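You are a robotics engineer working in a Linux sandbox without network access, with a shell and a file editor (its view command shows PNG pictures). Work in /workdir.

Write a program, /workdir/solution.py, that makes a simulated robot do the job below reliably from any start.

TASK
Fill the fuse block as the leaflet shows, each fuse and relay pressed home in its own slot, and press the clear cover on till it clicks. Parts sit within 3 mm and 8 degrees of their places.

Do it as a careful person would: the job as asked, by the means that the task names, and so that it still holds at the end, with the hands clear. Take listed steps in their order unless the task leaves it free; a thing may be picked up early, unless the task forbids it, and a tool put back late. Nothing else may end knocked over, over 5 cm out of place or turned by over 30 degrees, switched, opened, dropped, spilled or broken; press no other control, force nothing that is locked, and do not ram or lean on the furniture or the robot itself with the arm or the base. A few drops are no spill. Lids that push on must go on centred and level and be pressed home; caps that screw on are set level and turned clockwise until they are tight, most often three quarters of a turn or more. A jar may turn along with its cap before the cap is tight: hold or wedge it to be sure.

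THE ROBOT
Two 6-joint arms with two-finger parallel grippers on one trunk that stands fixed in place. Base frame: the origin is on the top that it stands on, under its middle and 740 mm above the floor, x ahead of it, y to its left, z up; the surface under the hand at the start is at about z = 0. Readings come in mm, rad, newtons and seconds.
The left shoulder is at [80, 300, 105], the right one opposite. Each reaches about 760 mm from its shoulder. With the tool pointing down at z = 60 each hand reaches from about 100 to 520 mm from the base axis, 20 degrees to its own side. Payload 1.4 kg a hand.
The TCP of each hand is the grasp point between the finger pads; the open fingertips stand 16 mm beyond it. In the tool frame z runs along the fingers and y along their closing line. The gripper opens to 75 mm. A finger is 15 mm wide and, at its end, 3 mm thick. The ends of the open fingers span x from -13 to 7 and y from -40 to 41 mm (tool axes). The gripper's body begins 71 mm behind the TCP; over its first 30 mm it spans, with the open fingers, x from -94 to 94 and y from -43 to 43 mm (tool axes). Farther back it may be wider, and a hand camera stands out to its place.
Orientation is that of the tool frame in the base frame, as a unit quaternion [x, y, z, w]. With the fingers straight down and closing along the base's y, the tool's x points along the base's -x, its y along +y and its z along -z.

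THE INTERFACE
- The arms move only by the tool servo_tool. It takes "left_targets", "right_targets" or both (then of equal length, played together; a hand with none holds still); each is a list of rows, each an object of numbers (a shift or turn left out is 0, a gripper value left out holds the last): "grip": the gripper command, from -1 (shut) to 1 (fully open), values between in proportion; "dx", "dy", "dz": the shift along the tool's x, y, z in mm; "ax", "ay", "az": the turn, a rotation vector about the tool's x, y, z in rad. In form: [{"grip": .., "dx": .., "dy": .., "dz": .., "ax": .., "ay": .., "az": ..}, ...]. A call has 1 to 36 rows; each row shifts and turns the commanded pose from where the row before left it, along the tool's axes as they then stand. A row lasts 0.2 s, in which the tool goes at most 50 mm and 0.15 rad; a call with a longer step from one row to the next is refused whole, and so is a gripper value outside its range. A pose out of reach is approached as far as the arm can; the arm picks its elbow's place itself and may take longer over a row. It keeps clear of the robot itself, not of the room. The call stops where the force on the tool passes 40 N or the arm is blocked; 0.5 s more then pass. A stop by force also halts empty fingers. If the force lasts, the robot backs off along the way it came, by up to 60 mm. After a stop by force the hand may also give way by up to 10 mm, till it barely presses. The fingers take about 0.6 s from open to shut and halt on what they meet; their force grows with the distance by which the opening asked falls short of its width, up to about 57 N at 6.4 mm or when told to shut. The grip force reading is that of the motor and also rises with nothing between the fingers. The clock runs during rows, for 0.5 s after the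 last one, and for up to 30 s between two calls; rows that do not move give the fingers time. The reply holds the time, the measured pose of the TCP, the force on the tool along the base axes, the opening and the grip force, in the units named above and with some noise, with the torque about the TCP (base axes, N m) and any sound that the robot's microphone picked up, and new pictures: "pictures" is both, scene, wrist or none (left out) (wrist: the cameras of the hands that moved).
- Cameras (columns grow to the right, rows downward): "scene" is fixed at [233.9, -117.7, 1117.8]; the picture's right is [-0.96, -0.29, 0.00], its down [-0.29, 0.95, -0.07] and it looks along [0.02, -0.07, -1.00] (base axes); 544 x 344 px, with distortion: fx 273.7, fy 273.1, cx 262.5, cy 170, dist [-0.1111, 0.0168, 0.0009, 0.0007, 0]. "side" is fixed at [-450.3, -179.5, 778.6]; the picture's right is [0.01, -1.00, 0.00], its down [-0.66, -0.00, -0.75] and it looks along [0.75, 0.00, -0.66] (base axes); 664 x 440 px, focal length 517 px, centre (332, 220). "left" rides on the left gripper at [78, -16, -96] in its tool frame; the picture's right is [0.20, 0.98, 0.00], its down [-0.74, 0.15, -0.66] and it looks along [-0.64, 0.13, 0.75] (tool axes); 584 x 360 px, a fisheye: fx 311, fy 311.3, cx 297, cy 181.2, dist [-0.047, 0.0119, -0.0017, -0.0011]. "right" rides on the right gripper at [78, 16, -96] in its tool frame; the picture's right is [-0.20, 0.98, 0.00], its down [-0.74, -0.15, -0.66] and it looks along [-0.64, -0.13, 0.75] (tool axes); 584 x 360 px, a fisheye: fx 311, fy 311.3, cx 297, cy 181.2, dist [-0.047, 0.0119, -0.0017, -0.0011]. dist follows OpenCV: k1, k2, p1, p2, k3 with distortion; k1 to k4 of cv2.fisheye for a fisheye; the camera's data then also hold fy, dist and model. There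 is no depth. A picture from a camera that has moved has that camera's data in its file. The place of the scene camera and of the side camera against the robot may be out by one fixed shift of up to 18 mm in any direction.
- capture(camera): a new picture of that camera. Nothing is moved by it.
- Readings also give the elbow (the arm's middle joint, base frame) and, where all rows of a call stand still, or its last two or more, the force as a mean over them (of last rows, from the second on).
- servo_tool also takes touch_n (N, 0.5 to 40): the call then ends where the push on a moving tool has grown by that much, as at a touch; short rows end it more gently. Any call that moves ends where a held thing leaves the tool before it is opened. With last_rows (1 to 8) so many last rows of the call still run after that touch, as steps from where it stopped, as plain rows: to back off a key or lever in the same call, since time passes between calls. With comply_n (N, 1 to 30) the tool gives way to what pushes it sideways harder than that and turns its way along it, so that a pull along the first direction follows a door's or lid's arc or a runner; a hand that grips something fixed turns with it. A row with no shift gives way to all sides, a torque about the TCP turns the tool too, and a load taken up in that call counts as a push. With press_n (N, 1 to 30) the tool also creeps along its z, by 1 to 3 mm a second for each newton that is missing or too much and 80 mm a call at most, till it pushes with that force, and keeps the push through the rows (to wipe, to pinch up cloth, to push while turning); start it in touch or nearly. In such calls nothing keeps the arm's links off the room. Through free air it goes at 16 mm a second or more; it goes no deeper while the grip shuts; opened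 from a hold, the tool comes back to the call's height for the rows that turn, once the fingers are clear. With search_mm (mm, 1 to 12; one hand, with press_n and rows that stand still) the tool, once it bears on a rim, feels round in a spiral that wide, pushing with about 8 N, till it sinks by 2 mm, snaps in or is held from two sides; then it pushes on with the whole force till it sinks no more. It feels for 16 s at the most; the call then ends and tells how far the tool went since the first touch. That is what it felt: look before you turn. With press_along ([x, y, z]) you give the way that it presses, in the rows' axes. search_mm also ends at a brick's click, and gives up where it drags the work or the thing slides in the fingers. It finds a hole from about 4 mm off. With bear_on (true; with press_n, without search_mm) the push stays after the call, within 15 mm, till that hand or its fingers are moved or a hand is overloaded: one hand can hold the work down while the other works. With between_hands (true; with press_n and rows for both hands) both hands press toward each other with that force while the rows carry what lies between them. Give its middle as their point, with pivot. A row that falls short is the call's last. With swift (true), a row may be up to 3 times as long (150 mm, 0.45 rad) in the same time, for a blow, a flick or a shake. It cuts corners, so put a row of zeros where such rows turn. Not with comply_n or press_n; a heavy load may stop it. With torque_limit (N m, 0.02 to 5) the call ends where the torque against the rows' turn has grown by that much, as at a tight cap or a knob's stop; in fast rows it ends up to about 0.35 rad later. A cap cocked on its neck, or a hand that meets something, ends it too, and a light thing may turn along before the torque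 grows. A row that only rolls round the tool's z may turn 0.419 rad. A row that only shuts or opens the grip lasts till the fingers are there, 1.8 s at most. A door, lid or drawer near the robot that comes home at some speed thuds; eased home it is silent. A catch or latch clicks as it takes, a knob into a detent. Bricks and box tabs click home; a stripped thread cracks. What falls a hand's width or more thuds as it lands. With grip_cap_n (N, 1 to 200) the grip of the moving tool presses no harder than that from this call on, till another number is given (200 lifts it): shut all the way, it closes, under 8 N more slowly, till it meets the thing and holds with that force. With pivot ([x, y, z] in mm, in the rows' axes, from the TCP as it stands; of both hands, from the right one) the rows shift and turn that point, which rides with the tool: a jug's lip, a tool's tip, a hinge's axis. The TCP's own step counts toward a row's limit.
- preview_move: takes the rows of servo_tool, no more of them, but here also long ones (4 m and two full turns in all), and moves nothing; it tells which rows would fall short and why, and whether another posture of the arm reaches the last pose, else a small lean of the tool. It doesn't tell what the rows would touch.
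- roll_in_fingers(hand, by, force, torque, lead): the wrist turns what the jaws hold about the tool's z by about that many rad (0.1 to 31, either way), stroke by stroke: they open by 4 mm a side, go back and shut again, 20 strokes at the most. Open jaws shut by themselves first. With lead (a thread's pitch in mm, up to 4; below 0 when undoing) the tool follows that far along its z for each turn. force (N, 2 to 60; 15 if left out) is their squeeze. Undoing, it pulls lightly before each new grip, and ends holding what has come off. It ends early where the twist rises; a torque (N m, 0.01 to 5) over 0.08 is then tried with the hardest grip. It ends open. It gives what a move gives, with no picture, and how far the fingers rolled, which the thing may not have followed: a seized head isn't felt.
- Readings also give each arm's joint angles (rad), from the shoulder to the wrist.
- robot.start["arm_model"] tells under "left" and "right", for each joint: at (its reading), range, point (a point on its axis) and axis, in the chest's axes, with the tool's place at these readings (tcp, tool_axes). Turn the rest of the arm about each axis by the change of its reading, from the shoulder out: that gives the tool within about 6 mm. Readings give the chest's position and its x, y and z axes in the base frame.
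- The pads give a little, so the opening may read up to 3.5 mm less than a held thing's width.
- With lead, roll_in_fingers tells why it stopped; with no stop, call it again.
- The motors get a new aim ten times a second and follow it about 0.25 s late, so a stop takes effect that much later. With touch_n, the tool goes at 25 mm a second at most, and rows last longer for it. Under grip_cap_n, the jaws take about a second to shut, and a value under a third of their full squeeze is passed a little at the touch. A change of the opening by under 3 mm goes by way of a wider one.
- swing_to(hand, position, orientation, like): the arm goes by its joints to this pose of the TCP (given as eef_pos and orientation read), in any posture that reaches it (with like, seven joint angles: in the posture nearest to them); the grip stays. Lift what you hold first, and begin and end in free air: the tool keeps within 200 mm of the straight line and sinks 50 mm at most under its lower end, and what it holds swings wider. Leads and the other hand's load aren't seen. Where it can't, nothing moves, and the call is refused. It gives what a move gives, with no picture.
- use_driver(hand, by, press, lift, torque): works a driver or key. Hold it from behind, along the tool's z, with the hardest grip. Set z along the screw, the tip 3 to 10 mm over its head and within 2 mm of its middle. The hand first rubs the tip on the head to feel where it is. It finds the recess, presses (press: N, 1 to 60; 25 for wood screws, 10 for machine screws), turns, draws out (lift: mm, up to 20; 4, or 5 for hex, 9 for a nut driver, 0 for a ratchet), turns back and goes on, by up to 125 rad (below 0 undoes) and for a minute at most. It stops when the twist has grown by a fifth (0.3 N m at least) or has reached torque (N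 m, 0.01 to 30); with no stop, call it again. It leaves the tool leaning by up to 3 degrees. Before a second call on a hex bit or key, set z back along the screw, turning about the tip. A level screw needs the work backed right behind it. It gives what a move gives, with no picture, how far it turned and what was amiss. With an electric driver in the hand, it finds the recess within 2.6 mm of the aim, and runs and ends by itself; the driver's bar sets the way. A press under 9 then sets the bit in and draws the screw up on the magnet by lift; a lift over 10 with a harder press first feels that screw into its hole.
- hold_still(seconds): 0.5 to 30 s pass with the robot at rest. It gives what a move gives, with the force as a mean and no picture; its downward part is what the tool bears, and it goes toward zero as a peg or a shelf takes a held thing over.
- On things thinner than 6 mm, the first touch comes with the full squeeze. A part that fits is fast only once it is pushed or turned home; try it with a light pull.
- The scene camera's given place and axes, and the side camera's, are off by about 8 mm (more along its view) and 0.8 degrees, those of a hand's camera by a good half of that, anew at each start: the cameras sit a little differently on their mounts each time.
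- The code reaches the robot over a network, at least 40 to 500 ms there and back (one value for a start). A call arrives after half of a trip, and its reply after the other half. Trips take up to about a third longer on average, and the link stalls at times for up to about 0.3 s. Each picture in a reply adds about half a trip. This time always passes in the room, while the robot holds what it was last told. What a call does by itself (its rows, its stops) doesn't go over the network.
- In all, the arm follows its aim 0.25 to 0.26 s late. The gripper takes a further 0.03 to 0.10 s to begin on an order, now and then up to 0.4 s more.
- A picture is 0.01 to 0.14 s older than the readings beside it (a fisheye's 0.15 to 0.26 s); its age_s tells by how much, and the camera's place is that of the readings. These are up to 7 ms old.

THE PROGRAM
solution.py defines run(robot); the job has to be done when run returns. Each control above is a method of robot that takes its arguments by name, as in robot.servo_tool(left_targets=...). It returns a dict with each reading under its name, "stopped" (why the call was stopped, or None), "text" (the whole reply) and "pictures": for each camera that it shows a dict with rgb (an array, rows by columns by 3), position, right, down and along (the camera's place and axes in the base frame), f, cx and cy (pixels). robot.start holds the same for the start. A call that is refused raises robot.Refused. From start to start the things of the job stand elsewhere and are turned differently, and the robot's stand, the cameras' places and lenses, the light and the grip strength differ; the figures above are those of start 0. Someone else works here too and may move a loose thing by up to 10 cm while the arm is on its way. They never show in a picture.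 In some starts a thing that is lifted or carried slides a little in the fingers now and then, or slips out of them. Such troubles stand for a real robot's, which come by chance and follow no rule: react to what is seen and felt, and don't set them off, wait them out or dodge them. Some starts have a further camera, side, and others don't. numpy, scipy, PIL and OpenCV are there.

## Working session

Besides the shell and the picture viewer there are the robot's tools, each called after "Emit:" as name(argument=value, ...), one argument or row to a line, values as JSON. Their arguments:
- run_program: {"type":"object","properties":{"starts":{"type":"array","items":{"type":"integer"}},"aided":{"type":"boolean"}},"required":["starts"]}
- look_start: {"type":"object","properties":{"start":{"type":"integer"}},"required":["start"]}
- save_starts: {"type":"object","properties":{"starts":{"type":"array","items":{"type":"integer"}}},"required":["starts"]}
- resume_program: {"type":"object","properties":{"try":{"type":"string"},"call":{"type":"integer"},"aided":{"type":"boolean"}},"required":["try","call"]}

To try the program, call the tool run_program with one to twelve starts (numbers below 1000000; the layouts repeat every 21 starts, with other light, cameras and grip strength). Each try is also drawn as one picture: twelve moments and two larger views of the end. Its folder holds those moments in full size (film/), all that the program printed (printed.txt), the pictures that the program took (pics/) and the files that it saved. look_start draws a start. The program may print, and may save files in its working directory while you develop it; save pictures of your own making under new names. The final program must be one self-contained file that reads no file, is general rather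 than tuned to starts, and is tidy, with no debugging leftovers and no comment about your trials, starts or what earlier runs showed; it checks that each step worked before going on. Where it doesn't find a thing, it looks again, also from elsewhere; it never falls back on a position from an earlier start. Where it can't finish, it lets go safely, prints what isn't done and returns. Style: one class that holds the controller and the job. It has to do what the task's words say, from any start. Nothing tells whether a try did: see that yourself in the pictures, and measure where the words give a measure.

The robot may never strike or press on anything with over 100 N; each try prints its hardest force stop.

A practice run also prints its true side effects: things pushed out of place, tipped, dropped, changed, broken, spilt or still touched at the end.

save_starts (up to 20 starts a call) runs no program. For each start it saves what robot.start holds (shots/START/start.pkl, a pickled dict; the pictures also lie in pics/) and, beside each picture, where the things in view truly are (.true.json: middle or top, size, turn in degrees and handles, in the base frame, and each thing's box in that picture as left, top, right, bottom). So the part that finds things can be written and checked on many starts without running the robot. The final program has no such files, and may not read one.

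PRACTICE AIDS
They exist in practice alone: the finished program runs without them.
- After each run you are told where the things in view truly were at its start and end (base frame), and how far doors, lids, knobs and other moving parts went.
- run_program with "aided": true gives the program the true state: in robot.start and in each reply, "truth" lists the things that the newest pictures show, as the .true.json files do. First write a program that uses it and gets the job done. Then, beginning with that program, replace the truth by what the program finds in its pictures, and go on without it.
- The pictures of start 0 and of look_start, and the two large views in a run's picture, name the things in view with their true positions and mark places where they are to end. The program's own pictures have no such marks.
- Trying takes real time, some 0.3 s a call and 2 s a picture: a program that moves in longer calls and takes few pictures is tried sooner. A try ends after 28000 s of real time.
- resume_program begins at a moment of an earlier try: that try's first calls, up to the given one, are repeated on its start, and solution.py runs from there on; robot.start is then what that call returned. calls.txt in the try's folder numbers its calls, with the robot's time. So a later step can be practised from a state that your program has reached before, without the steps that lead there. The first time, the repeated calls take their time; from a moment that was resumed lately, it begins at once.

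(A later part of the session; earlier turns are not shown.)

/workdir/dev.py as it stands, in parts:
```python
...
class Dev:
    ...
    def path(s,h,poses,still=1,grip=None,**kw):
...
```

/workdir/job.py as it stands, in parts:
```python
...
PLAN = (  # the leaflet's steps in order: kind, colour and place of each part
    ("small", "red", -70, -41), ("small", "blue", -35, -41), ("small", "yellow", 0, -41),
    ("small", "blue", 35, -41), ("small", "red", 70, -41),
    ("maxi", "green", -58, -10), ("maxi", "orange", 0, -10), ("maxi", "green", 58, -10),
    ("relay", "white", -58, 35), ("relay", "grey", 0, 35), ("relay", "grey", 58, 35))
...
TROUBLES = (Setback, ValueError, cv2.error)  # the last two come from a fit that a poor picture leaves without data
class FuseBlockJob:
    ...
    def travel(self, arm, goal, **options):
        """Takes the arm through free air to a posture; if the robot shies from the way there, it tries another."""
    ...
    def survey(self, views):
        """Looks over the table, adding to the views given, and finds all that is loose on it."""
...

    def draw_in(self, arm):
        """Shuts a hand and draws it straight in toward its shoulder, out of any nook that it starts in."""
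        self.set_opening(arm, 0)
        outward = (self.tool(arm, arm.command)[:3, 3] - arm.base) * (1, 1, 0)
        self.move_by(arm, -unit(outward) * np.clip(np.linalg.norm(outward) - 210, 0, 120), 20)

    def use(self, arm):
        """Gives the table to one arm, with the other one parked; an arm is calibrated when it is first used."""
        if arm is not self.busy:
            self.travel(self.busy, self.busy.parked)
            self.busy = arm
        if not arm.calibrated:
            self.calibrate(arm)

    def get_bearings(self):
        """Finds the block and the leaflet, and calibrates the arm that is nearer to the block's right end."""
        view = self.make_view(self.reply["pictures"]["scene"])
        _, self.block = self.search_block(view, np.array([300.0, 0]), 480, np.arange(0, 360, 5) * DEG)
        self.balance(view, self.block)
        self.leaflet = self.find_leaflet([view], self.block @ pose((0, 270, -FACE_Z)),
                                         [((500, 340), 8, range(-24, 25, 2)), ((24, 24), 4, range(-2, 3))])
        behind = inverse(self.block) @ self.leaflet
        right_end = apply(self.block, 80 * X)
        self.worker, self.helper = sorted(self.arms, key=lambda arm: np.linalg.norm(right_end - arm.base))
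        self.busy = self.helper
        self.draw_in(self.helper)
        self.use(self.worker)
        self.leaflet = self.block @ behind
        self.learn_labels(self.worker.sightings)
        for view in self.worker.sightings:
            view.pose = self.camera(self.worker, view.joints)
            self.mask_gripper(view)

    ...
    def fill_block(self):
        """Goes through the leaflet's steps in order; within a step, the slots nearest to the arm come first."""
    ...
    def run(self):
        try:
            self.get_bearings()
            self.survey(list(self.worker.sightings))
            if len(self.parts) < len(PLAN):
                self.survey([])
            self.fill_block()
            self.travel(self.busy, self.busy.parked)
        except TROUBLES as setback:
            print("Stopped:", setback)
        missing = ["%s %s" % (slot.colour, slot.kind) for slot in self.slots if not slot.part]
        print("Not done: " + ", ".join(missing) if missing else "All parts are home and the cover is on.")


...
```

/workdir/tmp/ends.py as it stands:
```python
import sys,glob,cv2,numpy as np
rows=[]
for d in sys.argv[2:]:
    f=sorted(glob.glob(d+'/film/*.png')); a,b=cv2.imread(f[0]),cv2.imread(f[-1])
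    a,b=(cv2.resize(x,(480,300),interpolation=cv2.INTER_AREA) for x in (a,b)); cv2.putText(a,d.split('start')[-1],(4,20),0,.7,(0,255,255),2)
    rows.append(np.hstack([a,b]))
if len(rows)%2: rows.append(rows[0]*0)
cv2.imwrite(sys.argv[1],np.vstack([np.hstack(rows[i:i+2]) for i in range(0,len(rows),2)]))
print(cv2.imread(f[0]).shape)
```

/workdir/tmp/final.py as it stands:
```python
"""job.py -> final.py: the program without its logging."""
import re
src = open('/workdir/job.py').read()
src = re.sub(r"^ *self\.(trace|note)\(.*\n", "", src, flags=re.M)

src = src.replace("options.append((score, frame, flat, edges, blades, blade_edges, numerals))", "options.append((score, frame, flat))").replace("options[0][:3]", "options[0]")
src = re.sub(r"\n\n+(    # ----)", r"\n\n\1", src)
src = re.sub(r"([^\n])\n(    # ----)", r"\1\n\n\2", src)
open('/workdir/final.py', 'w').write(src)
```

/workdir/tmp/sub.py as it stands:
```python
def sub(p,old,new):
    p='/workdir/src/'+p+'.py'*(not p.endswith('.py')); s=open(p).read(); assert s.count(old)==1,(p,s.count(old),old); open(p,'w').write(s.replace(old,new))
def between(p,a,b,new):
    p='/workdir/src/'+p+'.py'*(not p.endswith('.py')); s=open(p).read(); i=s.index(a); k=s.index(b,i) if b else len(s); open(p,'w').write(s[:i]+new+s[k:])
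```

```bash
cd /workdir; cat src/f_find.py; cat src/f_parts.py
```

```text
    # ---- Looking for the things on the table ----

    def screens(self):
        """The frames and boxes that hide what lies behind them."""
        posts = [box((80, 80, 1200))] + [box((80, 80, 160), arm.base * (1, 1, 0)) for arm in self.arms]
        return [(self.block, [box((*BODY_SIZE, FACE_Z - 1), -FACE_Z * Z)]), (pose(), posts),
                (self.leaflet @ pose(axes=turn(-X * LEAN)), [box((LEAFLET_SIZE[0], 4, LEAFLET_SIZE[1]), 2 * Y)])]

    def shows(self, view, points):
        """How well a view shows points, from 0 where they are hidden or far to 1."""
        sight = view.pose[:3, 3] - points
        distance = np.linalg.norm(sight, axis=1)
        worth = ramp(distance, 750, 280) * ramp(sight[:, 2] / distance, 0.25, 0.7)
        worth *= sample(view.free, project(view, points))
        for frame, boxes in self.screens():
            chosen, local = np.flatnonzero(worth), inverse(frame)
            worth[chosen] *= ~hidden_by(np.array(boxes), apply(local, points[chosen]), apply(local, view.pose[:3, 3]))
        return worth

    def look_at(self, targets, distances, merit):
        """Takes the view with the most merit among those that the busy arm can take of the targets, or None."""
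        arm = self.busy
        options, trial = [], Record(**vars(arm.sightings[0]))
        self.set_opening(arm, FULL_OPENING)
        for attempt in range(1500):
            target = targets[self.random.integers(len(targets))]
            yaw = heading(target - arm.base) + self.random.uniform(-2.0, 2.0)
            axes = downward(yaw, self.random.uniform(-0.7, 0.7), self.random.uniform(-0.6, 0.6))
            distance = self.random.uniform(*distances) + attempt / 10
            joints = self.viewpoint(arm, target, distance, axes, self.random.uniform(0.1, 0.35))
            if joints is not None:
                trial.pose = self.camera(arm, joints)
                options.append((merit(trial) / (1 + 0.15 * np.abs(joints - arm.command).max()), joints))
            if len(options) == 60:
                break
        for worth, joints in sorted(options, key=lambda option: -option[0])[:3]:
            try:
                if worth > 0:
                    self.travel(arm, joints, still=1)
                    return self.look(arm)
            except Setback:
                continue
        return None

    def scan(self, views, points, most):
        """Adds views until the points have been shown well twice, as far as they can be."""
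        lack = np.maximum(1.4 - sum(self.shows(view, points) for view in views), 0) * np.ones(len(points))
        for _ in range(most):
            if lack.sum() < 0.03 * len(points):
                break
            view = self.look_at(points[lack > 0], (250, 450),
                                lambda trial: np.minimum(self.shows(trial, points), lack).sum() - 0.015 * len(points))
            if view is None:
                break
            views.append(view)
            lack = np.maximum(lack - self.shows(view, points), 0)
            self.trace('scan', lack.sum() / len(points))

    def table_points(self):
        """Points over the part of the table where loose things can lie."""
        points = apply(self.block, grid(SEARCH_SIZE, 1 / 35).reshape(-1, 3)) * (1, 1, 0) + 12 * Z
        behind = apply(inverse(self.leaflet), points)
        points = points[(np.abs(behind[:, 0]) > LEAFLET_SIZE[0] / 2) | (behind[:, 1] < 0)]
        points[(np.abs(apply(inverse(self.block), points)[:, :2]) < np.array(BODY_SIZE) / 2).all(1), 2] += FACE_Z
        solids = [solid(frame, *each) for frame, boxes in self.screens() for each in boxes]
        return points[(distance_to_solids(points, solids) > 5) & (points[:, 0] > NEAREST_X)]

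    @staticmethod
    def covered(view, things):
        """The pixels of a view that look onto any of the things, each being a frame with boxes."""
        size, eye = np.array(view.grey.shape[::-1]), view.pose[:3, 3]
        ways = rays(view, grid(size, 1 / 3)[..., :2] + (size - 1) / 2)
        hits = np.zeros(ways.shape[:2], np.float32)
        for frame, boxes in things:
            local, boxes = inverse(frame), np.array(boxes)
            sight, reach = apply(frame, boxes.mean((0, 1))) - eye, np.linalg.norm(np.ptp(boxes, axis=(0, 1)))
            near = np.linalg.norm(np.cross(ways, sight), axis=-1) < reach
            hits[near] += hidden_by(boxes, apply(local, eye + 1500 * ways[near]), apply(local, eye))
        return cv2.resize(hits, size) > 0.1

    def unexplained(self, view, colour):
        """The pixels of a view where nothing that is known already could show a colour."""
        known = self.covered(view, self.screens()[-1:] + [(part.frame, part.shape.boxes + ((-1.5,) * 3, (1.5,) * 3))
                                                          for part in self.known() if part.sure])
        if colour in HUES:
            return view.free * ~known
        things = [(pose(), [box((76, 206, 8), arm.base * (1, 1, 0)) for arm in self.arms] + [box((110, 110, 60))]),
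                  (self.frames(view.arm, view.joints)[1], [box((110, 110, 340), -40 * Z)]),
                  (self.leaflet, [box((LEAFLET_SIZE[0], 180, 6), 90 * Y)]), self.screens()[1]]
        if colour == "black":
            return view.free * ~known * ~self.covered(view, things)
        things += [(frame, [each + ((-2, -2, 0), (2, 2, 1))]) for frame, each in self.fixtures()]
        pale = cv2.morphologyEx(np.uint8(view.colours.min(-1) > 80), cv2.MORPH_OPEN, np.ones((7, 7), np.uint8)) > 0
        on_block = pale & self.covered(view, self.screens()[:1])
        return view.free * ~known * (on_block | ~self.covered(view, things))

    def evidence(self, views, colour, heights, ignored=()):
        """For each height, a map of the bench: how well the views agree that a colour is there, off ignored things."""
        points = apply(self.block, grid(BENCH_SIZE, 1 / CELL)) * (1, 1, 0)
        totals = np.zeros((2, len(heights), points[..., 0].size), np.float32)
        for view in views:
            unexplained, paint = self.unexplained(view, colour), self.paint(view, colour)
            if ignored:
                unexplained = unexplained * ~self.covered(view, ignored)
            images = unexplained * (cv2.dilate(paint, None) if colour in HUES else paint), unexplained
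            for level, height in enumerate(heights):
                if height not in view.maps:
                    raised = points.reshape(-1, 3) + height * Z
                    weight = self.shows(view, raised).astype(np.float32)
                    chosen = np.flatnonzero(weight).astype(np.int32)
                    view.maps[height] = chosen, weight[chosen], project(view, raised[chosen]).astype(np.float32)
                chosen, weight, pixels = view.maps[height]
                for total, image in zip(totals, images):
                    total[level, chosen] += weight * sample(image, pixels)
        return (totals[0] / (totals[1] + 0.15)).reshape(len(heights), *points.shape[:2])

    def find_patches(self, evidence, size, gap, count, least):
        """The scores and level poses of the best rectangles in a map that are clear a gap away from their rim."""
        points = grid((2 * CELL * int(max(size) * 0.72 / CELL + gap / CELL + 6) + CELL,) * 2, 1 / CELL)
        yaws = np.arange(0, np.pi, 6 / max(size)) if size[0] != size[1] else [0]
        scores = []
        for yaw in yaws:
            beyond = (np.abs(points @ turn(Z * yaw))[..., :2] - np.array(size) / 2).max(-1)
            inside, ring = ramp(beyond, CELL / 2, -CELL / 2), (beyond > gap) & (beyond < gap + 12)
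            scores.append(cv2.filter2D(evidence, -1, inside / inside.sum() - ring / ring.sum()))
        best, scores, found = np.argmax(scores, 0), np.max(scores, 0), []
        places = grid(BENCH_SIZE, 1 / CELL) - FACE_Z * Z
        scores *= (np.abs(places[..., :2]) < np.array(SEARCH_SIZE) / 2 + 30).all(-1)
        scores *= apply(self.block, places)[..., 0] > NEAREST_X
        while len(found) < count and scores.max() > least:
            at = np.unravel_index(scores.argmax(), scores.shape)
            found.append((scores[at], self.block @ pose(places[at], turn(Z * yaws[best[at]]))))
            scores[np.linalg.norm(places - places[at], axis=-1) < max(size) + 8] = 0
        return found

    def best_views(self, views, points, count):
        """The views that show points best, from different sides."""
        middle, chosen = np.mean(points, 0), []
        sights = np.array([view.pose[:3, 3] - middle for view in views]).reshape(-1, 3)
        worth = np.array([self.shows(view, points).mean() ** 2 for view in views]) / np.linalg.norm(sights, axis=1) ** 2
        while len(chosen) < count and worth.max(initial=0) > 1e-7:
            chosen.append(views[worth.argmax()])
            worth *= np.minimum(np.linalg.norm(unit(sights) - unit(sights[worth.argmax()]), axis=1) / 0.6, 1) ** 2
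        return chosen[::-1]

    def find_cover(self, views):
        """Finds the cover by its handle, which is higher where the cover has come to lie on something.

        Bits of the block's black face look much like the handle, so the block is searched last.
        """
        heights, size = LID[2] + np.arange(0, 61, 12), BODIES["cover"]
        posts = np.array([(0, 0)] + [arm.base[:2] for arm in self.arms])
        for ignored in (self.screens()[:1], []):
            self.cover = None
            found = [(score - height / 400, shifted(frame, height * Z))
                     for height, level in zip(heights, self.evidence(views, "black", heights + 12, ignored))
                     for score, frame in self.find_patches(level, size[:2], 8, 2, 0.4)]
            found = [frame for _, frame in sorted(found, key=lambda each: -each[0])
                     if np.linalg.norm(posts - frame[:2, 3], axis=1).min() > 95]
            self.trace('handles', np.array([frame[:3, 3] for frame in found[:5]]).round().tolist())
            for _ in range(3):
                if not found:
                    break
                cover = self.cover = self.make_part("cover", "black", found[0])
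                found = [frame for frame in found if np.linalg.norm(frame[:3, 3] - cover.frame[:3, 3]) > 30]
                self.resolve_cover(cover, self.best_views(views, self.middle(cover)[None], 3))
                if cover.sure and cover.flat and not self.slots[-1].tries or self.examine(cover, views):
                    return
        self.cover = None

    def resolve_cover(self, cover, views):
        """Finds the cover's pose from views of its rough place, and how much better than by chance it fits.

        Only the handle is fitted, which tells no roll.
        """
        shape, options = cover.shape, []
        for flat, height, doubt in ((True, LID[2], (0.004, 0.004, 0.5)), (False, cover.frame[2, 3], (0.15, 0.004, 15))):
            start = pose((*cover.frame[:2, 3], height), levelled(cover.frame[:3, :3]))
            frame, _, moved = self.fit_shape(views, shape, start, cover.colour,
                                             lambda new: (new[2, [0, 1, 3]] - (0, 0, height)) / doubt, (8, 5, 3, 0, 0))
            edges = self.agreement(moved, shape, frame)[0]
            self.trace('cover', frame[:3, 3], frame[2, :2] / DEG, edges)
            options.append((edges if flat else (edges - 0.08) * (frame[2, 3] > LID[2] + 2), flat, frame))
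        score, cover.flat, cover.frame = max(options, key=lambda option: option[0])
        cover.sure = score > 0.6
        return score - 0.2

    def find_furnishings(self, views):
        """Finds the leaflet and the holders."""
        self.leaflet = self.find_leaflet(views, self.leaflet, [((160, 130), 8, range(-8, 9, 2)),
                                                               ((24, 24), 3, np.arange(-2, 2.1, 0.5))])
        self.holders = []
        pale = self.evidence(views, "grey", [HOLDERS[0][2]])[0]
        for size in HOLDERS:
            for _, frame in self.find_patches(pale, size[:2], 2, 1, 0.55):
                shape = make_shape([box(size)], 6)
                frame = self.fit_shape(self.best_views(views, apply(frame, shape.corners[1::2]), 3), shape, frame,
                                       "grey", self.leaning_prior(shape, frame, True, 0.5), (8, 5, 3, 0, 0))[0]
                self.holders.append(Record(frame=frame, shape=shape))
                local = apply(inverse(frame) @ self.block, grid(BENCH_SIZE, 1 / CELL))[..., :2]
                pale[(np.abs(local) < np.array(size[:2]) / 2 + 6).all(-1)] = 0

    @staticmethod
    def make_part(kind, colour, frame):
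        return Record(kind=kind, colour=colour, shape=SHAPES[kind], frame=frame,
                      sure=False, flat=True, home=False, carried=False, failures=0)


    # ---- Finding how a part lies ----

    def known(self):
        """The fuses, the relays and the cover, as far as they have been found."""
        return self.parts + [self.cover] * bool(self.cover)

    @staticmethod
    def middle(part):
        return apply(part.frame, part.shape.middle)

    def clues(self, view, part, frame):
        """Two images of a view: +1 where it shows a part's colour and -1 where it does not, and its edges."""
        scale = view.focal[0] / np.linalg.norm(view.pose[:3, 3] - frame[:3, 3])
        brush = cv2.getStructuringElement(cv2.MORPH_ELLIPSE, (2 * round(2.2 * scale) + 1,) * 2)
        paint = self.paint(view, part.colour)
        sheen = ramp(view.colours[..., 1], 125, 145) * (part.colour == "green")
        foreign = np.maximum(ramp(view.off_mat, 0.28, 0.14) * (1 - sheen), 0.2) if part.colour in HUES else 1
        signed = cv2.morphologyEx(paint - (1 - paint) * foreign, cv2.MORPH_CLOSE, brush)
        slope = np.linalg.norm(np.gradient(cv2.GaussianBlur(view.colours, (0, 0), 0.7), axis=(0, 1)), axis=(0, 3))
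        images = signed * self.unexplained(view, part.colour), ramp(slope, 3, 10) * view.free
        return [cv2.GaussianBlur(image, (0, 0), scale * part.shape.size[0] / 30) for image in images]

    @staticmethod
    def coverage(views, clues, size, axes, middles):
        """For many poses of a box: the means of the colour clues over its faces and of the edge clues on their rims."""
        face = np.vstack([grid((1, 1), 5).reshape(-1, 3), RIM]) + Z / 2
        colour, edges, area, count = 0, 0, 1e-3, 1e-3
        for view, (signed, slope) in zip(views, clues):
            facing = unit(view.pose[:3, 3] - middles[0]) @ axes
            for axis in range(3):
                points = np.sign(facing[:, axis, None, None]) * (np.roll(face, axis + 1, 1) * size)
                pixels = project(view, middles[:, None] + points @ axes.transpose(0, 2, 1))
                share = np.abs(facing[:, axis]) * size.min() / size[axis]
                colour = colour + share * sample(signed, pixels[:, :-len(RIM)]).mean(1)
                edges = edges + np.sqrt(share) * sample(slope, pixels[:, -len(RIM):]).mean(1)
                area, count = area + share, count + np.sqrt(share)
        return colour / len(views), edges / count, colour / area

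    def search_body(self, views, clues, shape, middle, doubt, flat):
        """The pose in which a body fits the clues best, found by narrowing down random trials."""
        axes = np.resize(ORIENTATIONS[:FLAT_COUNT] if flat else ORIENTATIONS, (len(ORIENTATIONS), 3, 3))
        middles = middle + self.random.normal(0, doubt, (len(axes), 3)) * (1, 1, 1.4)
        for spread in (0.5, 0.35, 0.25, 0.15, 0.08, 0):
            colour, edges, _ = self.coverage(views, clues, shape.size, axes, middles)
            best = np.argsort(-colour - (1.5 if np.ptp(shape.size) < 2 else 0.3) * edges)[:60].repeat(8)
            twists = self.random.normal(0, 0.35 * spread, (len(best), 3)) * (Z if flat else 1)
            axes = Rotation.from_rotvec(twists).as_matrix() @ axes[best]
            middles = middles[best] + self.random.normal(0, doubt * spread, (len(best), 3))
        return pose(middles[0] - axes[0] @ shape.middle, axes[0])

    def fill(self, views, clues, part):
        """How much of a part's silhouette has its colour, up to 1."""
        return self.coverage(views, clues, part.shape.size, part.frame[None, :3, :3], self.middle(part)[None])[2][0]

    def height_above_support(self, part, frame):
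        """How far a part that lies flat is above the nearest level on which it could rest, or stand in a slot."""
        lowest, middle = self.lowest(frame, part.shape.corners), apply(frame, part.shape.middle)
        gaps = [lowest]
        for place, (low, high) in self.fixtures():
            local, top = apply(inverse(place), middle), place[2, 3] + high[2]
            if (local > low - 3)[:2].all() and (local < high + 3)[:2].all():
                slotted = frame[2, 2] > 0.9 and min(abs(top - FACE_Z), abs(top - HOLDERS[0][2])) < 1
                gaps.append(lowest - np.clip(lowest, top - slotted * BLADE_LENGTHS[part.kind], top))
        return min(gaps, key=abs)

    def oddness(self, part, frame, flat):
        """How unlikely it is that a part rests in a pose: one that is not flat must lean on something."""
        if flat:
            return 0.3 * ramp(abs(self.height_above_support(part, frame)), 1.5, 5) + 0.05 * (frame[2, 2] < -0.9)
        points = apply(frame, part.shape.points)
        others = [(other.frame, other.shape.boxes[0]) for other in self.parts if other is not part]
        gap = distance_to_solids(points, [solid(place, *each) for place, each in self.fixtures() + others]).min()
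        return 0.15 + 0.3 * ramp(-points[:, 2].min(), 1.5, 5) + 0.3 * ramp(abs(gap), 3, 6)

    def blades_seen(self, views, part, frame):
        """How well the views show blades where a pose would have them, from -1 to 1; 0 if they would be hidden."""
        shape, total, count = part.shape, 0, 0
        inner = np.vstack([np.linspace(low + (high - low) * 0.3, high - (high - low) * 0.3, 4)
                           for low, high in shape.boxes[1:]])
        for view in views:
            points = inner[~hidden_by(shape.boxes[:1], inner, apply(inverse(frame), view.pose[:3, 3]))]
            paint = self.paint(view, "brass" if part.kind == "relay" else "grey")
            total += (2 * sample(paint, project(view, apply(frame, points))) - 1).sum()
            count += len(points)
        return total / (count + len(inner) / 2)

    def numerals_seen(self, views, part, frame):
        """How well the views show numerals on a fuse's top and none between its blades, from -1 to 1."""
        size, total = part.shape.size, 0
        for view in views if part.colour in HUES else ():
            facing = unit(view.pose[:3, 3] - frame[:3, 3]) @ frame[:3, 2]
            points = grid((2, 2), 2) * size[1] / 5 + (facing > 0) * size[2] * Z
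            plain = sample(self.paint(view, part.colour), project(view, apply(frame, points))).mean()
            total += ramp(abs(facing), 0.3, 0.7) * np.sign(facing) * (1 - 2 * plain)
        return total / len(views)

    def read_relay(self, views, part):
        """Reads a relay's colour from its upper face, and turns its frame by its stripe; False if that is faint."""
        up = np.abs(part.frame[2, :3]).argmax()
        face = grid((16, 16), 0.5).reshape(-1, 3) + 14 * Z * np.sign(part.frame[2, up])
        face = part.shape.middle + np.roll(face, up + 1, 1)

        def colours(points):
            return np.array([np.median(sample(view.colours, project(view, points)), 0) for view in views]) + 1

        # Grey is darker than white and, which tells more in uneven light, bluer.
        red, green, blue = colours(apply(part.frame, face)).T
        part.colour = "white" if np.median(green * (red / blue) ** 6) > 113 else "grey"
        if part.frame[2, 2] > 0.6:
            frames = [part.frame @ pose(axes=turn(Z * quarter * np.pi / 2)) for quarter in range(4)]
            greys = np.array([np.median(colours(apply(frame, STRIPE))) for frame in frames])
            part.frame = frames[greys.argmin()]
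            return greys.min() < 0.6 * np.sort(greys)[1]
        return True

    def resolve(self, part, views):
        """Finds a part's pose from views of its rough place, and how well it fits; it is sure if no other pose fits."""
        part.sure, shape, body = False, part.shape, BARE_BODIES[part.kind]
        clues, options = [self.clues(view, part, part.frame) for view in views], []
        start = part.frame
        for doubt, flat in ((6, True), (2, True), (6, False), (2, False)):
            middle = apply(start if doubt < 3 else part.frame, shape.middle)
            start = self.search_body(views, clues, body, middle, doubt, flat)
            prior = self.leaning_prior(body, start, flat, 3)
            found, _, moved = self.fit_shape(views, body, start, part.colour, prior, (2, 0, 0, 0))
            for axes in CUBE_TURNS if part.kind == "relay" else FLIPS:
                frame = turned(found, axes, shape.middle)
                edges, blade_edges = self.agreement(moved, shape, frame)
                blades = self.blades_seen(moved, part, frame)
                numerals = self.numerals_seen(moved, part, frame)
                score = edges + 0.15 * blades + 0.3 * blade_edges + 0.15 * numerals - self.oddness(part, frame, flat)
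                options.append((score, frame, flat, edges, blades, blade_edges, numerals))
        options.sort(key=lambda option: -option[0])
        score, frame, part.flat = options[0][:3]
        rival = max(option[0] for option in options if option[1][:3, 2] @ frame[:3, 2] < 0.7)
        gap = self.height_above_support(part, frame) if part.flat else self.lowest(frame, shape.corners)
        snaps = gap < 3.5 * part.flat
        frame = shifted(frame, -gap * snaps * Z)
        prior = self.leaning_prior(shape, frame, part.flat, 0.2 if snaps and gap else 3)
        part.frame, _, moved = self.fit_shape(views, shape, frame, part.colour, prior, (3, 0, 0, 0))
        fill = self.fill(moved, clues, part)
        legible = part.kind != "relay" or self.read_relay(moved, part)
        part.sure = legible and score > 0.5 and score - rival > 0.1 and fill > 0.3
        self.trace('resolve', part.kind, part.colour, part.flat, np.array([score, rival, fill, gap, *options[0][3:]]), part.sure)
        return min(fill, score)

    @staticmethod
    def leaning_prior(shape, frame, flat, doubt):
        """Weighted misses that keep a shape near its height, and level if it is flat."""
        def prior(new):
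            rise = apply(new, shape.middle)[2] - apply(frame, shape.middle)[2]
            return np.r_[(new[2, :3] - frame[2, :3]) / (0.004 if flat else 0.15), rise / doubt]

        return prior

    def insight(self, view, part, others):
        """How much a view tells about a part, beyond what other views do."""
        middle = self.middle(part)
        points = middle + corners(*box(part.shape.size[0] * np.array([0.6, 0.6, 0.1])))
        sight, clear = view.pose[:3, 3] - middle, self.shows(view, points)
        things = [(frame, each[None]) for frame, each in self.fixtures()]
        things += [(other.frame, other.shape.boxes) for other in self.known() if other is not part]
        for frame, boxes in things if clear.any() else ():
            clear *= ~hidden_by(boxes, apply(inverse(frame), points), apply(inverse(frame), view.pose[:3, 3]))
        apart = min([np.linalg.norm(unit(sight) - unit(other.pose[:3, 3] - middle)) / 0.8 for other in others] + [1])
        return clear.mean() ** 2 * apart * ramp(unit(sight)[2], 1.15, 0.88) * min(200 / np.linalg.norm(sight), 1.2) ** 2

    def examine(self, part, views, most=4):
        """Looks at a part from several sides until its pose is sure; False if it does not seem to be there."""
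        misses, fit = 0, 0
        for left in range(most, -1, -1):
            chosen, worths = [], []
            for _ in range(3):
                insights = [self.insight(view, part, chosen) for view in views]
                if max(insights, default=0) > 0.03:
                    chosen.append(views[np.argmax(insights)])
                    worths.append(max(insights))
            self.trace('worths', np.array(worths))
            if len(chosen) > 1 and (worths[1] > 0.45 or left <= most - 2):
                before = part.frame
                fit = (self.resolve_cover if part is self.cover else self.resolve)(part, chosen[::-1])
                if fit < 0.15:
                    part.frame, misses = before, misses + (worths[0] > 0.3)
                part.sure &= worths[1] > 0.2
                if part.sure or misses == 2:
                    return part.sure
            good = [view for view, worth in zip(chosen, worths) if worth > 0.45]
            view = left and self.look_at([self.middle(part)], (140, 200), lambda trial: self.insight(trial, part, good))
            if not view:
                return fit > 0.25
            views.append(view)

    def likely_places(self, maps, heights, size):
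        """The places at which maps for several heights show a patch as of a body, the clearest first."""
        side = min(size[1] + 2, 22)
        peaks = [(score * (1 - height / 300), frame[:3, 3] + height * Z) for height, level in zip(heights, maps)
                 for score, frame in self.find_patches(level, (side, side), 14, 6, 0.22)]
        places = []
        for score, place in sorted(peaks, key=lambda peak: -peak[0]):
            if all(np.linalg.norm((place - other)[:2]) > size[0] for other in places):
                places.append(place)
                self.trace('peak', round(score, 2), apply(inverse(self.block), place))
        return places[:6]

    def missing(self, kind, colour):
        """How many parts of a kind are not known for sure; fuses are also told apart by colour."""
        def count(pairs):
            return sum(pair[0] == kind and (kind == "relay" or pair[1] == colour) for pair in pairs)

        return count(PLAN) - count((part.kind, part.colour) for part in self.parts if part.sure)

    def find_parts(self, views):
        """Finds the parts that are not known for sure, and how they lie."""
        heights = (4, 13, 24, 50)
        sorts = [(kind, colour if colour in HUES else "grey") for kind, colour, _, _ in PLAN[::-1]]
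        for kind, colour in dict.fromkeys(sorts):
            if self.missing(kind, colour) <= 0:
                continue
            for place in self.likely_places(self.evidence(views, colour, heights), heights, BODIES[kind]):
                part = self.make_part(kind, colour, pose(place - SHAPES[kind].middle))
                if self.missing(kind, colour) > 0 and self.is_new(part, 0.6) and self.examine(part, views):
                    self.parts = [other for other in self.parts if other.sure or not self.same_place(part, other, 0.6)]
                    self.parts += [part] * self.is_new(part, 0.35)

    def same_place(self, part, other, share):
        apart = np.linalg.norm(self.middle(part) - self.middle(other))
        return part.kind == other.kind and apart < share * part.shape.size[0]

    def is_new(self, part, share):
        return not any(self.same_place(part, other, share) for other in self.parts if other.sure)

    def survey(self, views):
        """Looks over the table, adding to the views given, and finds all that is loose on it."""
        self.scan(views, self.table_points(), 16)
        if not (self.cover and self.cover.sure):
            self.find_cover(views)
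        if len(self.holders) < len(HOLDERS):
            self.find_furnishings(views)
        self.find_parts(views)

    def find_again(self, part):
        """Looks for a part that may have moved: where it was, and then around there."""
        views, place, points = [], self.middle(part), self.table_points()
        self.use(min(self.arms, key=lambda arm: np.linalg.norm(place - arm.base) + 200 * (arm is self.helper)))
        if part is self.cover or not self.examine(part, views):
            self.parts = [other for other in self.parts if other is not part]
            self.scan(views, points[np.linalg.norm(points - place, axis=1) < 170], 5)
            if part is self.cover:
                self.find_cover(views)
            self.find_parts(views)
```

```bash
cd /workdir; python3 tmp/ends.py tmp/ends055.png runs/055_start*; for d in runs/055_start*; do echo $d; cat $d/printed.txt | cut -c1-150 | head -20; done
```

```text
(400, 640, 3)
runs/055_start1012
All parts are home and the cover is on.
runs/055_start1015
All parts are home and the cover is on.
runs/055_start1018
All parts are home and the cover is on.
runs/055_start1021
Stopped: there is no clear way
Not done: red small, blue small, yellow small, blue small, red small, green maxi, orange maxi, green maxi, white relay, grey relay, grey relay, black 
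runs/055_start1023
All parts are home and the cover is on.
runs/055_start1028
green maxi: it does not lie as thought
green maxi: it does not lie as thought
green maxi: it does not lie as thought
All parts are home and the cover is on.
```

View /workdir/tmp/ends055.png

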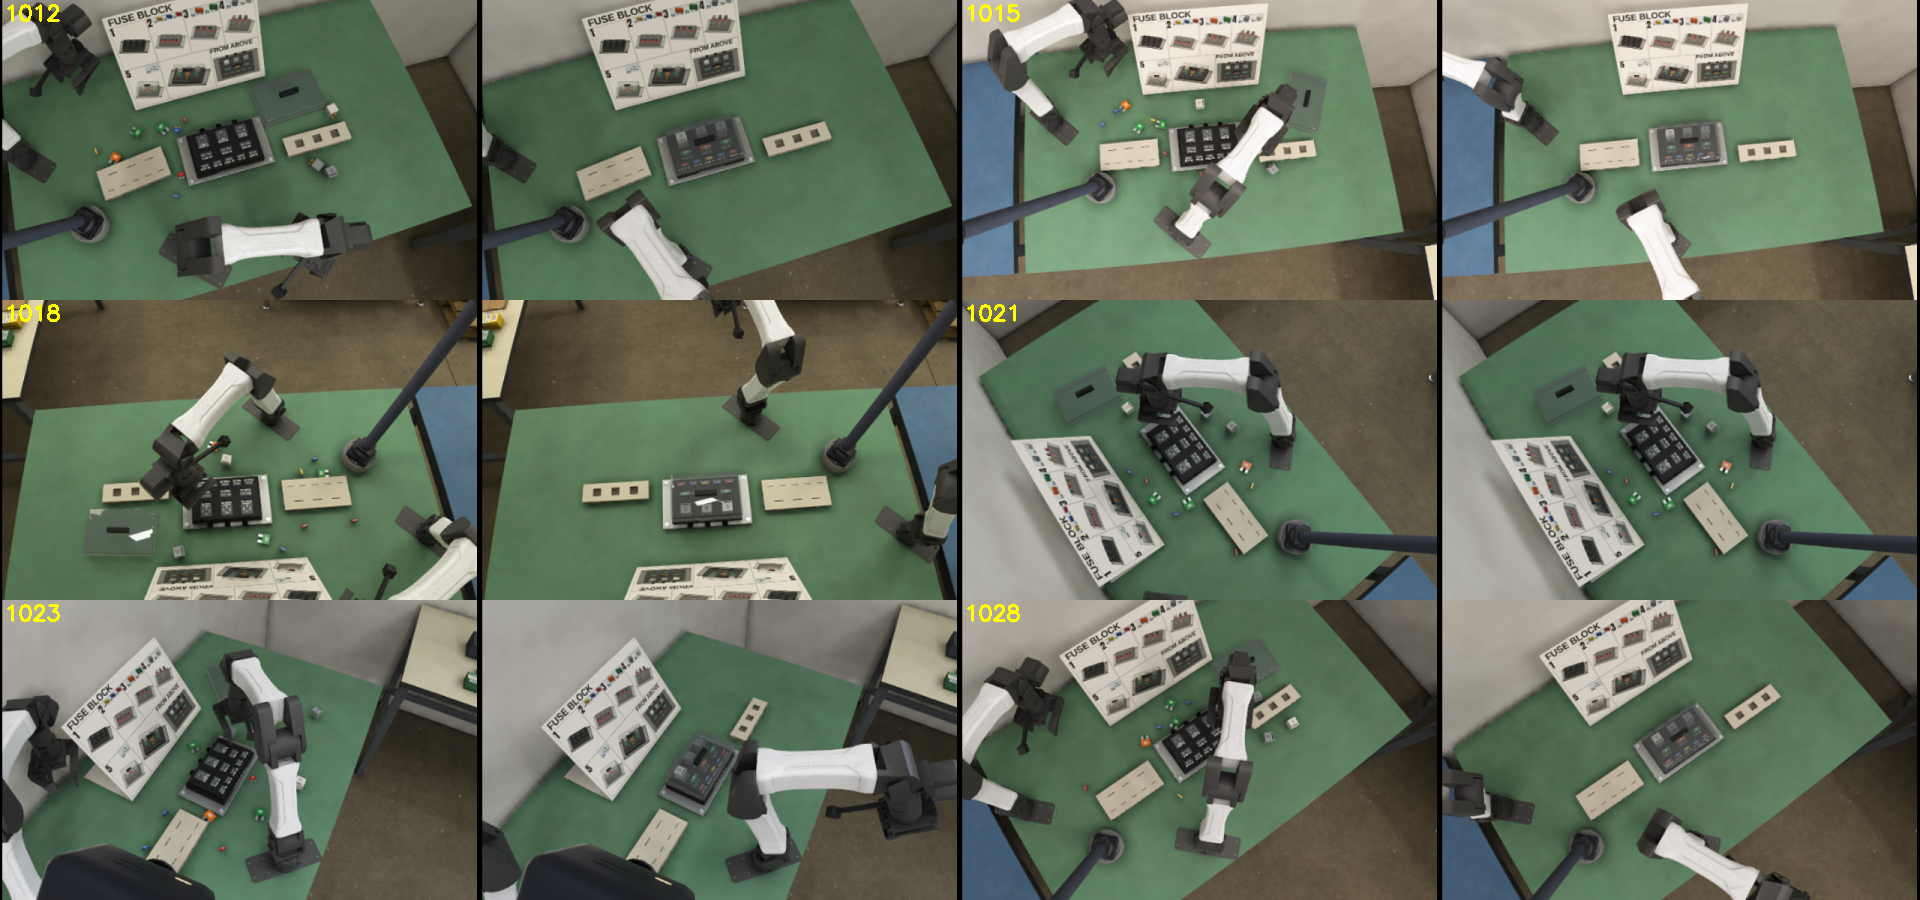

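```bash
cd /workdir; cat > tmp/e2.py <<'EOF'
import sys; sys.path[:0]=['/workdir/tmp']
from sub import *
sub('y_job','''    def draw_in(self, arm):''','''    @staticmethod
    def persist(step, *arguments):
        """Does a step, and after a setback does it again, three times in all."""
        for _ in range(2):
            try:
                return step(*arguments)
            except TROUBLES as setback:
                print(setback)
        return step(*arguments)

    def draw_in(self, arm):''')
sub('y_job','''        self.use(self.worker)
        self.leaflet = self.block @ behind''','''        self.persist(self.use, self.worker)
        self.leaflet = self.block @ behind''')
sub('y_job','''            self.survey(list(self.worker.sightings))
            if len(self.parts) < len(PLAN):
                self.survey([])
            self.fill_block()
            self.travel(self.busy, self.busy.parked)
''','''            self.persist(self.survey, list(self.worker.sightings))
            if len(self.parts) < len(PLAN):
                self.persist(self.survey, [])
            self.fill_block()
            self.persist(self.travel, self.busy, self.busy.parked)
''')
EOF
python3 tmp/e2.py; sh build.sh; python3 tmp/lint.py job.py; time OMP_NUM_THREADS=1 python3 tmp/t_boot.py $(ls shots | sort -n) | cut -c1-90 > tmp/boot_all.txt; grep -c ok tmp/boot_all.txt; grep -v ' ok ' tmp/boot_all.txt; cat tmp/inline.py; cat dev.py 2>/dev/null | head -80
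```

```text
args persist in get_bearings
args persist in run
args persist in run
args persist in run
72
"""job.py + logging -> one file"""
import re
job=open('/workdir/job.py').read().replace('def run(robot):\n    FuseBlockJob(robot).run()\n','')
du=open('/workdir/devutil.py').read().replace("; sys.path[:0]=['/workdir','/workdir/tmp']",'').replace('from job import *\nimport job\n','')
du=re.sub(r'def all_truth.*?\n\n','',du,flags=re.S)
mo=open('/workdir/tmp/mont.py').read().split("if __name__")[0]
d3=open('/workdir/dev3.py').read().split('import traceback\n',1)[1]
open('/workdir/solution.py','w').write(job+du+mo+'import traceback\n'+d3+'\nrun=whole\n')
import numpy as np, pickle, time
from scipy.spatial.transform import Rotation as Rot
np.set_printoptions(precision=2,suppress=True,linewidth=200)
def Rx(a): c,s=np.cos(a),np.sin(a); return np.array([[1,0,0],[0,c,-s],[0,s,c]])
def Ry(a): c,s=np.cos(a),np.sin(a); return np.array([[c,0,s],[0,1,0],[-s,0,c]])
def Rz(a): c,s=np.cos(a),np.sin(a); return np.array([[c,-s,0],[s,c,0],[0,0,1]])
def rv(R): return Rot.from_matrix(R).as_rotvec()
def rm(v): return Rot.from_rotvec(v).as_matrix()
BASE={'left':np.array([60,300,105.]),'right':np.array([60,-300,105.])}
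LO=np.array([-2.5,-1.535,0.035,-1.535,-1.535,-2.059]); HI=np.array([2.5,2.059,3.054,1.535,1.535,2.059])
def canon(h,j):
    s=1 if h=='right' else -1
    return np.array([s*j[0],j[1],j[3],j[4],s*(j[5]-np.pi/2),s*j[6]])
def fk(h,q,frames=False):
    R=Rz(q[0]); p=BASE[h].copy(); F=[(p,R[:,2])]
    p=p+R@[20,0,0]; R=R@Ry(q[1]); F.append((p,R[:,1]))
    p=p+R@[0,0,264]; R=R@Ry(q[2]); F.append((p,R[:,1]))
    p=p+R@[-60,0,245]; R=R@Ry(q[3]); F.append((p,R[:,1]))
    p=p+R@[0,0,74]; R=R@Rx(q[4]); F.append((p,R[:,0]))
    R=R@Rz(q[5]); F.append((p,R[:,2])); p=p+R@[44,0,166.3]
    return (p,R,F) if frames else (p,R)
def ik(h,p,R):
    W=p-R@[44,0,166.3]-BASE[h]
    q1=np.arctan2(W[1],W[0]); M=Rz(-q1)@R
    b=-np.arcsin(M[1,2]); a=np.arctan2(M[0,2],M[2,2])%(2*np.pi); c=np.arctan2(M[1,0],M[1,1])
    r=np.hypot(W[0],W[1])-20-74*np.sin(a); z=W[2]-74*np.cos(a)
    L1,L2,off=264,np.hypot(60,245),np.arctan2(60,245)
    ce=(r*r+z*z-L1*L1-L2*L2)/(2*L1*L2)
    if abs(ce)>1: return None
    e=np.arccos(ce); q2=np.arctan2(r,z)-np.arctan2(L2*np.sin(e),L1+L2*ce); q3=e+off
    return np.array([q1,q2,q3,a-q2-q3,b,c])
def ok(q,m=0.03): return q is not None and (q>LO+m).all() and (q<HI-m).all()
D=np.diag([-1.,1,-1])
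def ori(yaw=0,pitch=0,roll=0): return Rot.from_euler('ZYX',[yaw,-pitch,roll],degrees=True).as_matrix()@D
class Dev:
    def __init__(s,robot):
        s.robot=robot; s.r=robot.start; s.log=[dict(kind='start',reply=robot.start)]
        s.cmd={h:s.pose(h) for h in BASE}
    def q(s,h): return canon(h,s.r[h+'_joint angles'])
    def pose(s,h): return np.array(s.r[h+'_eef_pos']),fk(h,s.q(h))[1]
    def path(s,h,poses,still=1,grip=None,**kw):
        rows=[]; p0,R0=s.cmd[h]
        for p,R in poses:
            d=R0.T@(p-p0); w=rv(R0.T@R)
            rows.append(dict(dx=d[0],dy=d[1],dz=d[2],ax=w[0],ay=w[1],az=w[2])); p0,R0=p,R
        rows+=[{'dx':0.} for _ in range(still)]
        if grip is not None: rows[0]['grip']=grip
        s.cmd[h]=(p0,R0)
        while len(rows)>36:
            s.robot.servo_tool(**{h+'_targets':rows[:36]}); rows=rows[36:]
        s.r=s.robot.servo_tool(**{h+'_targets':rows},**kw)
        s.log.append(dict(kind='move',hand=h,cmd=s.cmd[h],reply=s.r,kw=kw))
        if s.r['stopped']: print('STOP',s.r['stopped']); s.cmd[h]=s.pose(h)
        return s.r
    def go(s,h,p,R,step=30,astep=0.12,**kw):
        p=np.array(p,float); p0,R0=s.cmd[h]; w=rv(R0.T@R)
        n=int(max(np.linalg.norm(p-p0)/step,np.linalg.norm(w)/astep))+1
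        return s.path(h,[(p0+(p-p0)*i/n,R0@rm(w*i/n)) for i in range(1,n+1)],**kw)
    def goq(s,h,q,**kw):
        q0=ik(h,*s.cmd[h]); n=1
        while True:
            P=[fk(h,q0+(q-q0)*i/n) for i in range(n+1)]
            if all(np.linalg.norm(a[0]-b[0])<35 and np.linalg.norm(rv(a[1].T@b[1]))<0.14 for a,b in zip(P,P[1:])): break
            n+=1
        return s.path(h,P[1:],**kw)
    def save(s): pickle.dump(s.log,open('log.pkl','wb'))
real	2m13.283s
user	4m12.955s
sys	0m8.280s
```

```bash
cd /workdir; python3 tmp/final.py; cp final.py solution.py; cp final.py final_056.py; rm -rf src_056; cp -r src src_056; wc -l solution.py; grep -n "trace\|pickle\|open(" solution.py; awk 'length>120' solution.py | wc -l; python3 -c "import solution"
```

```text
2223 solution.py
0
```

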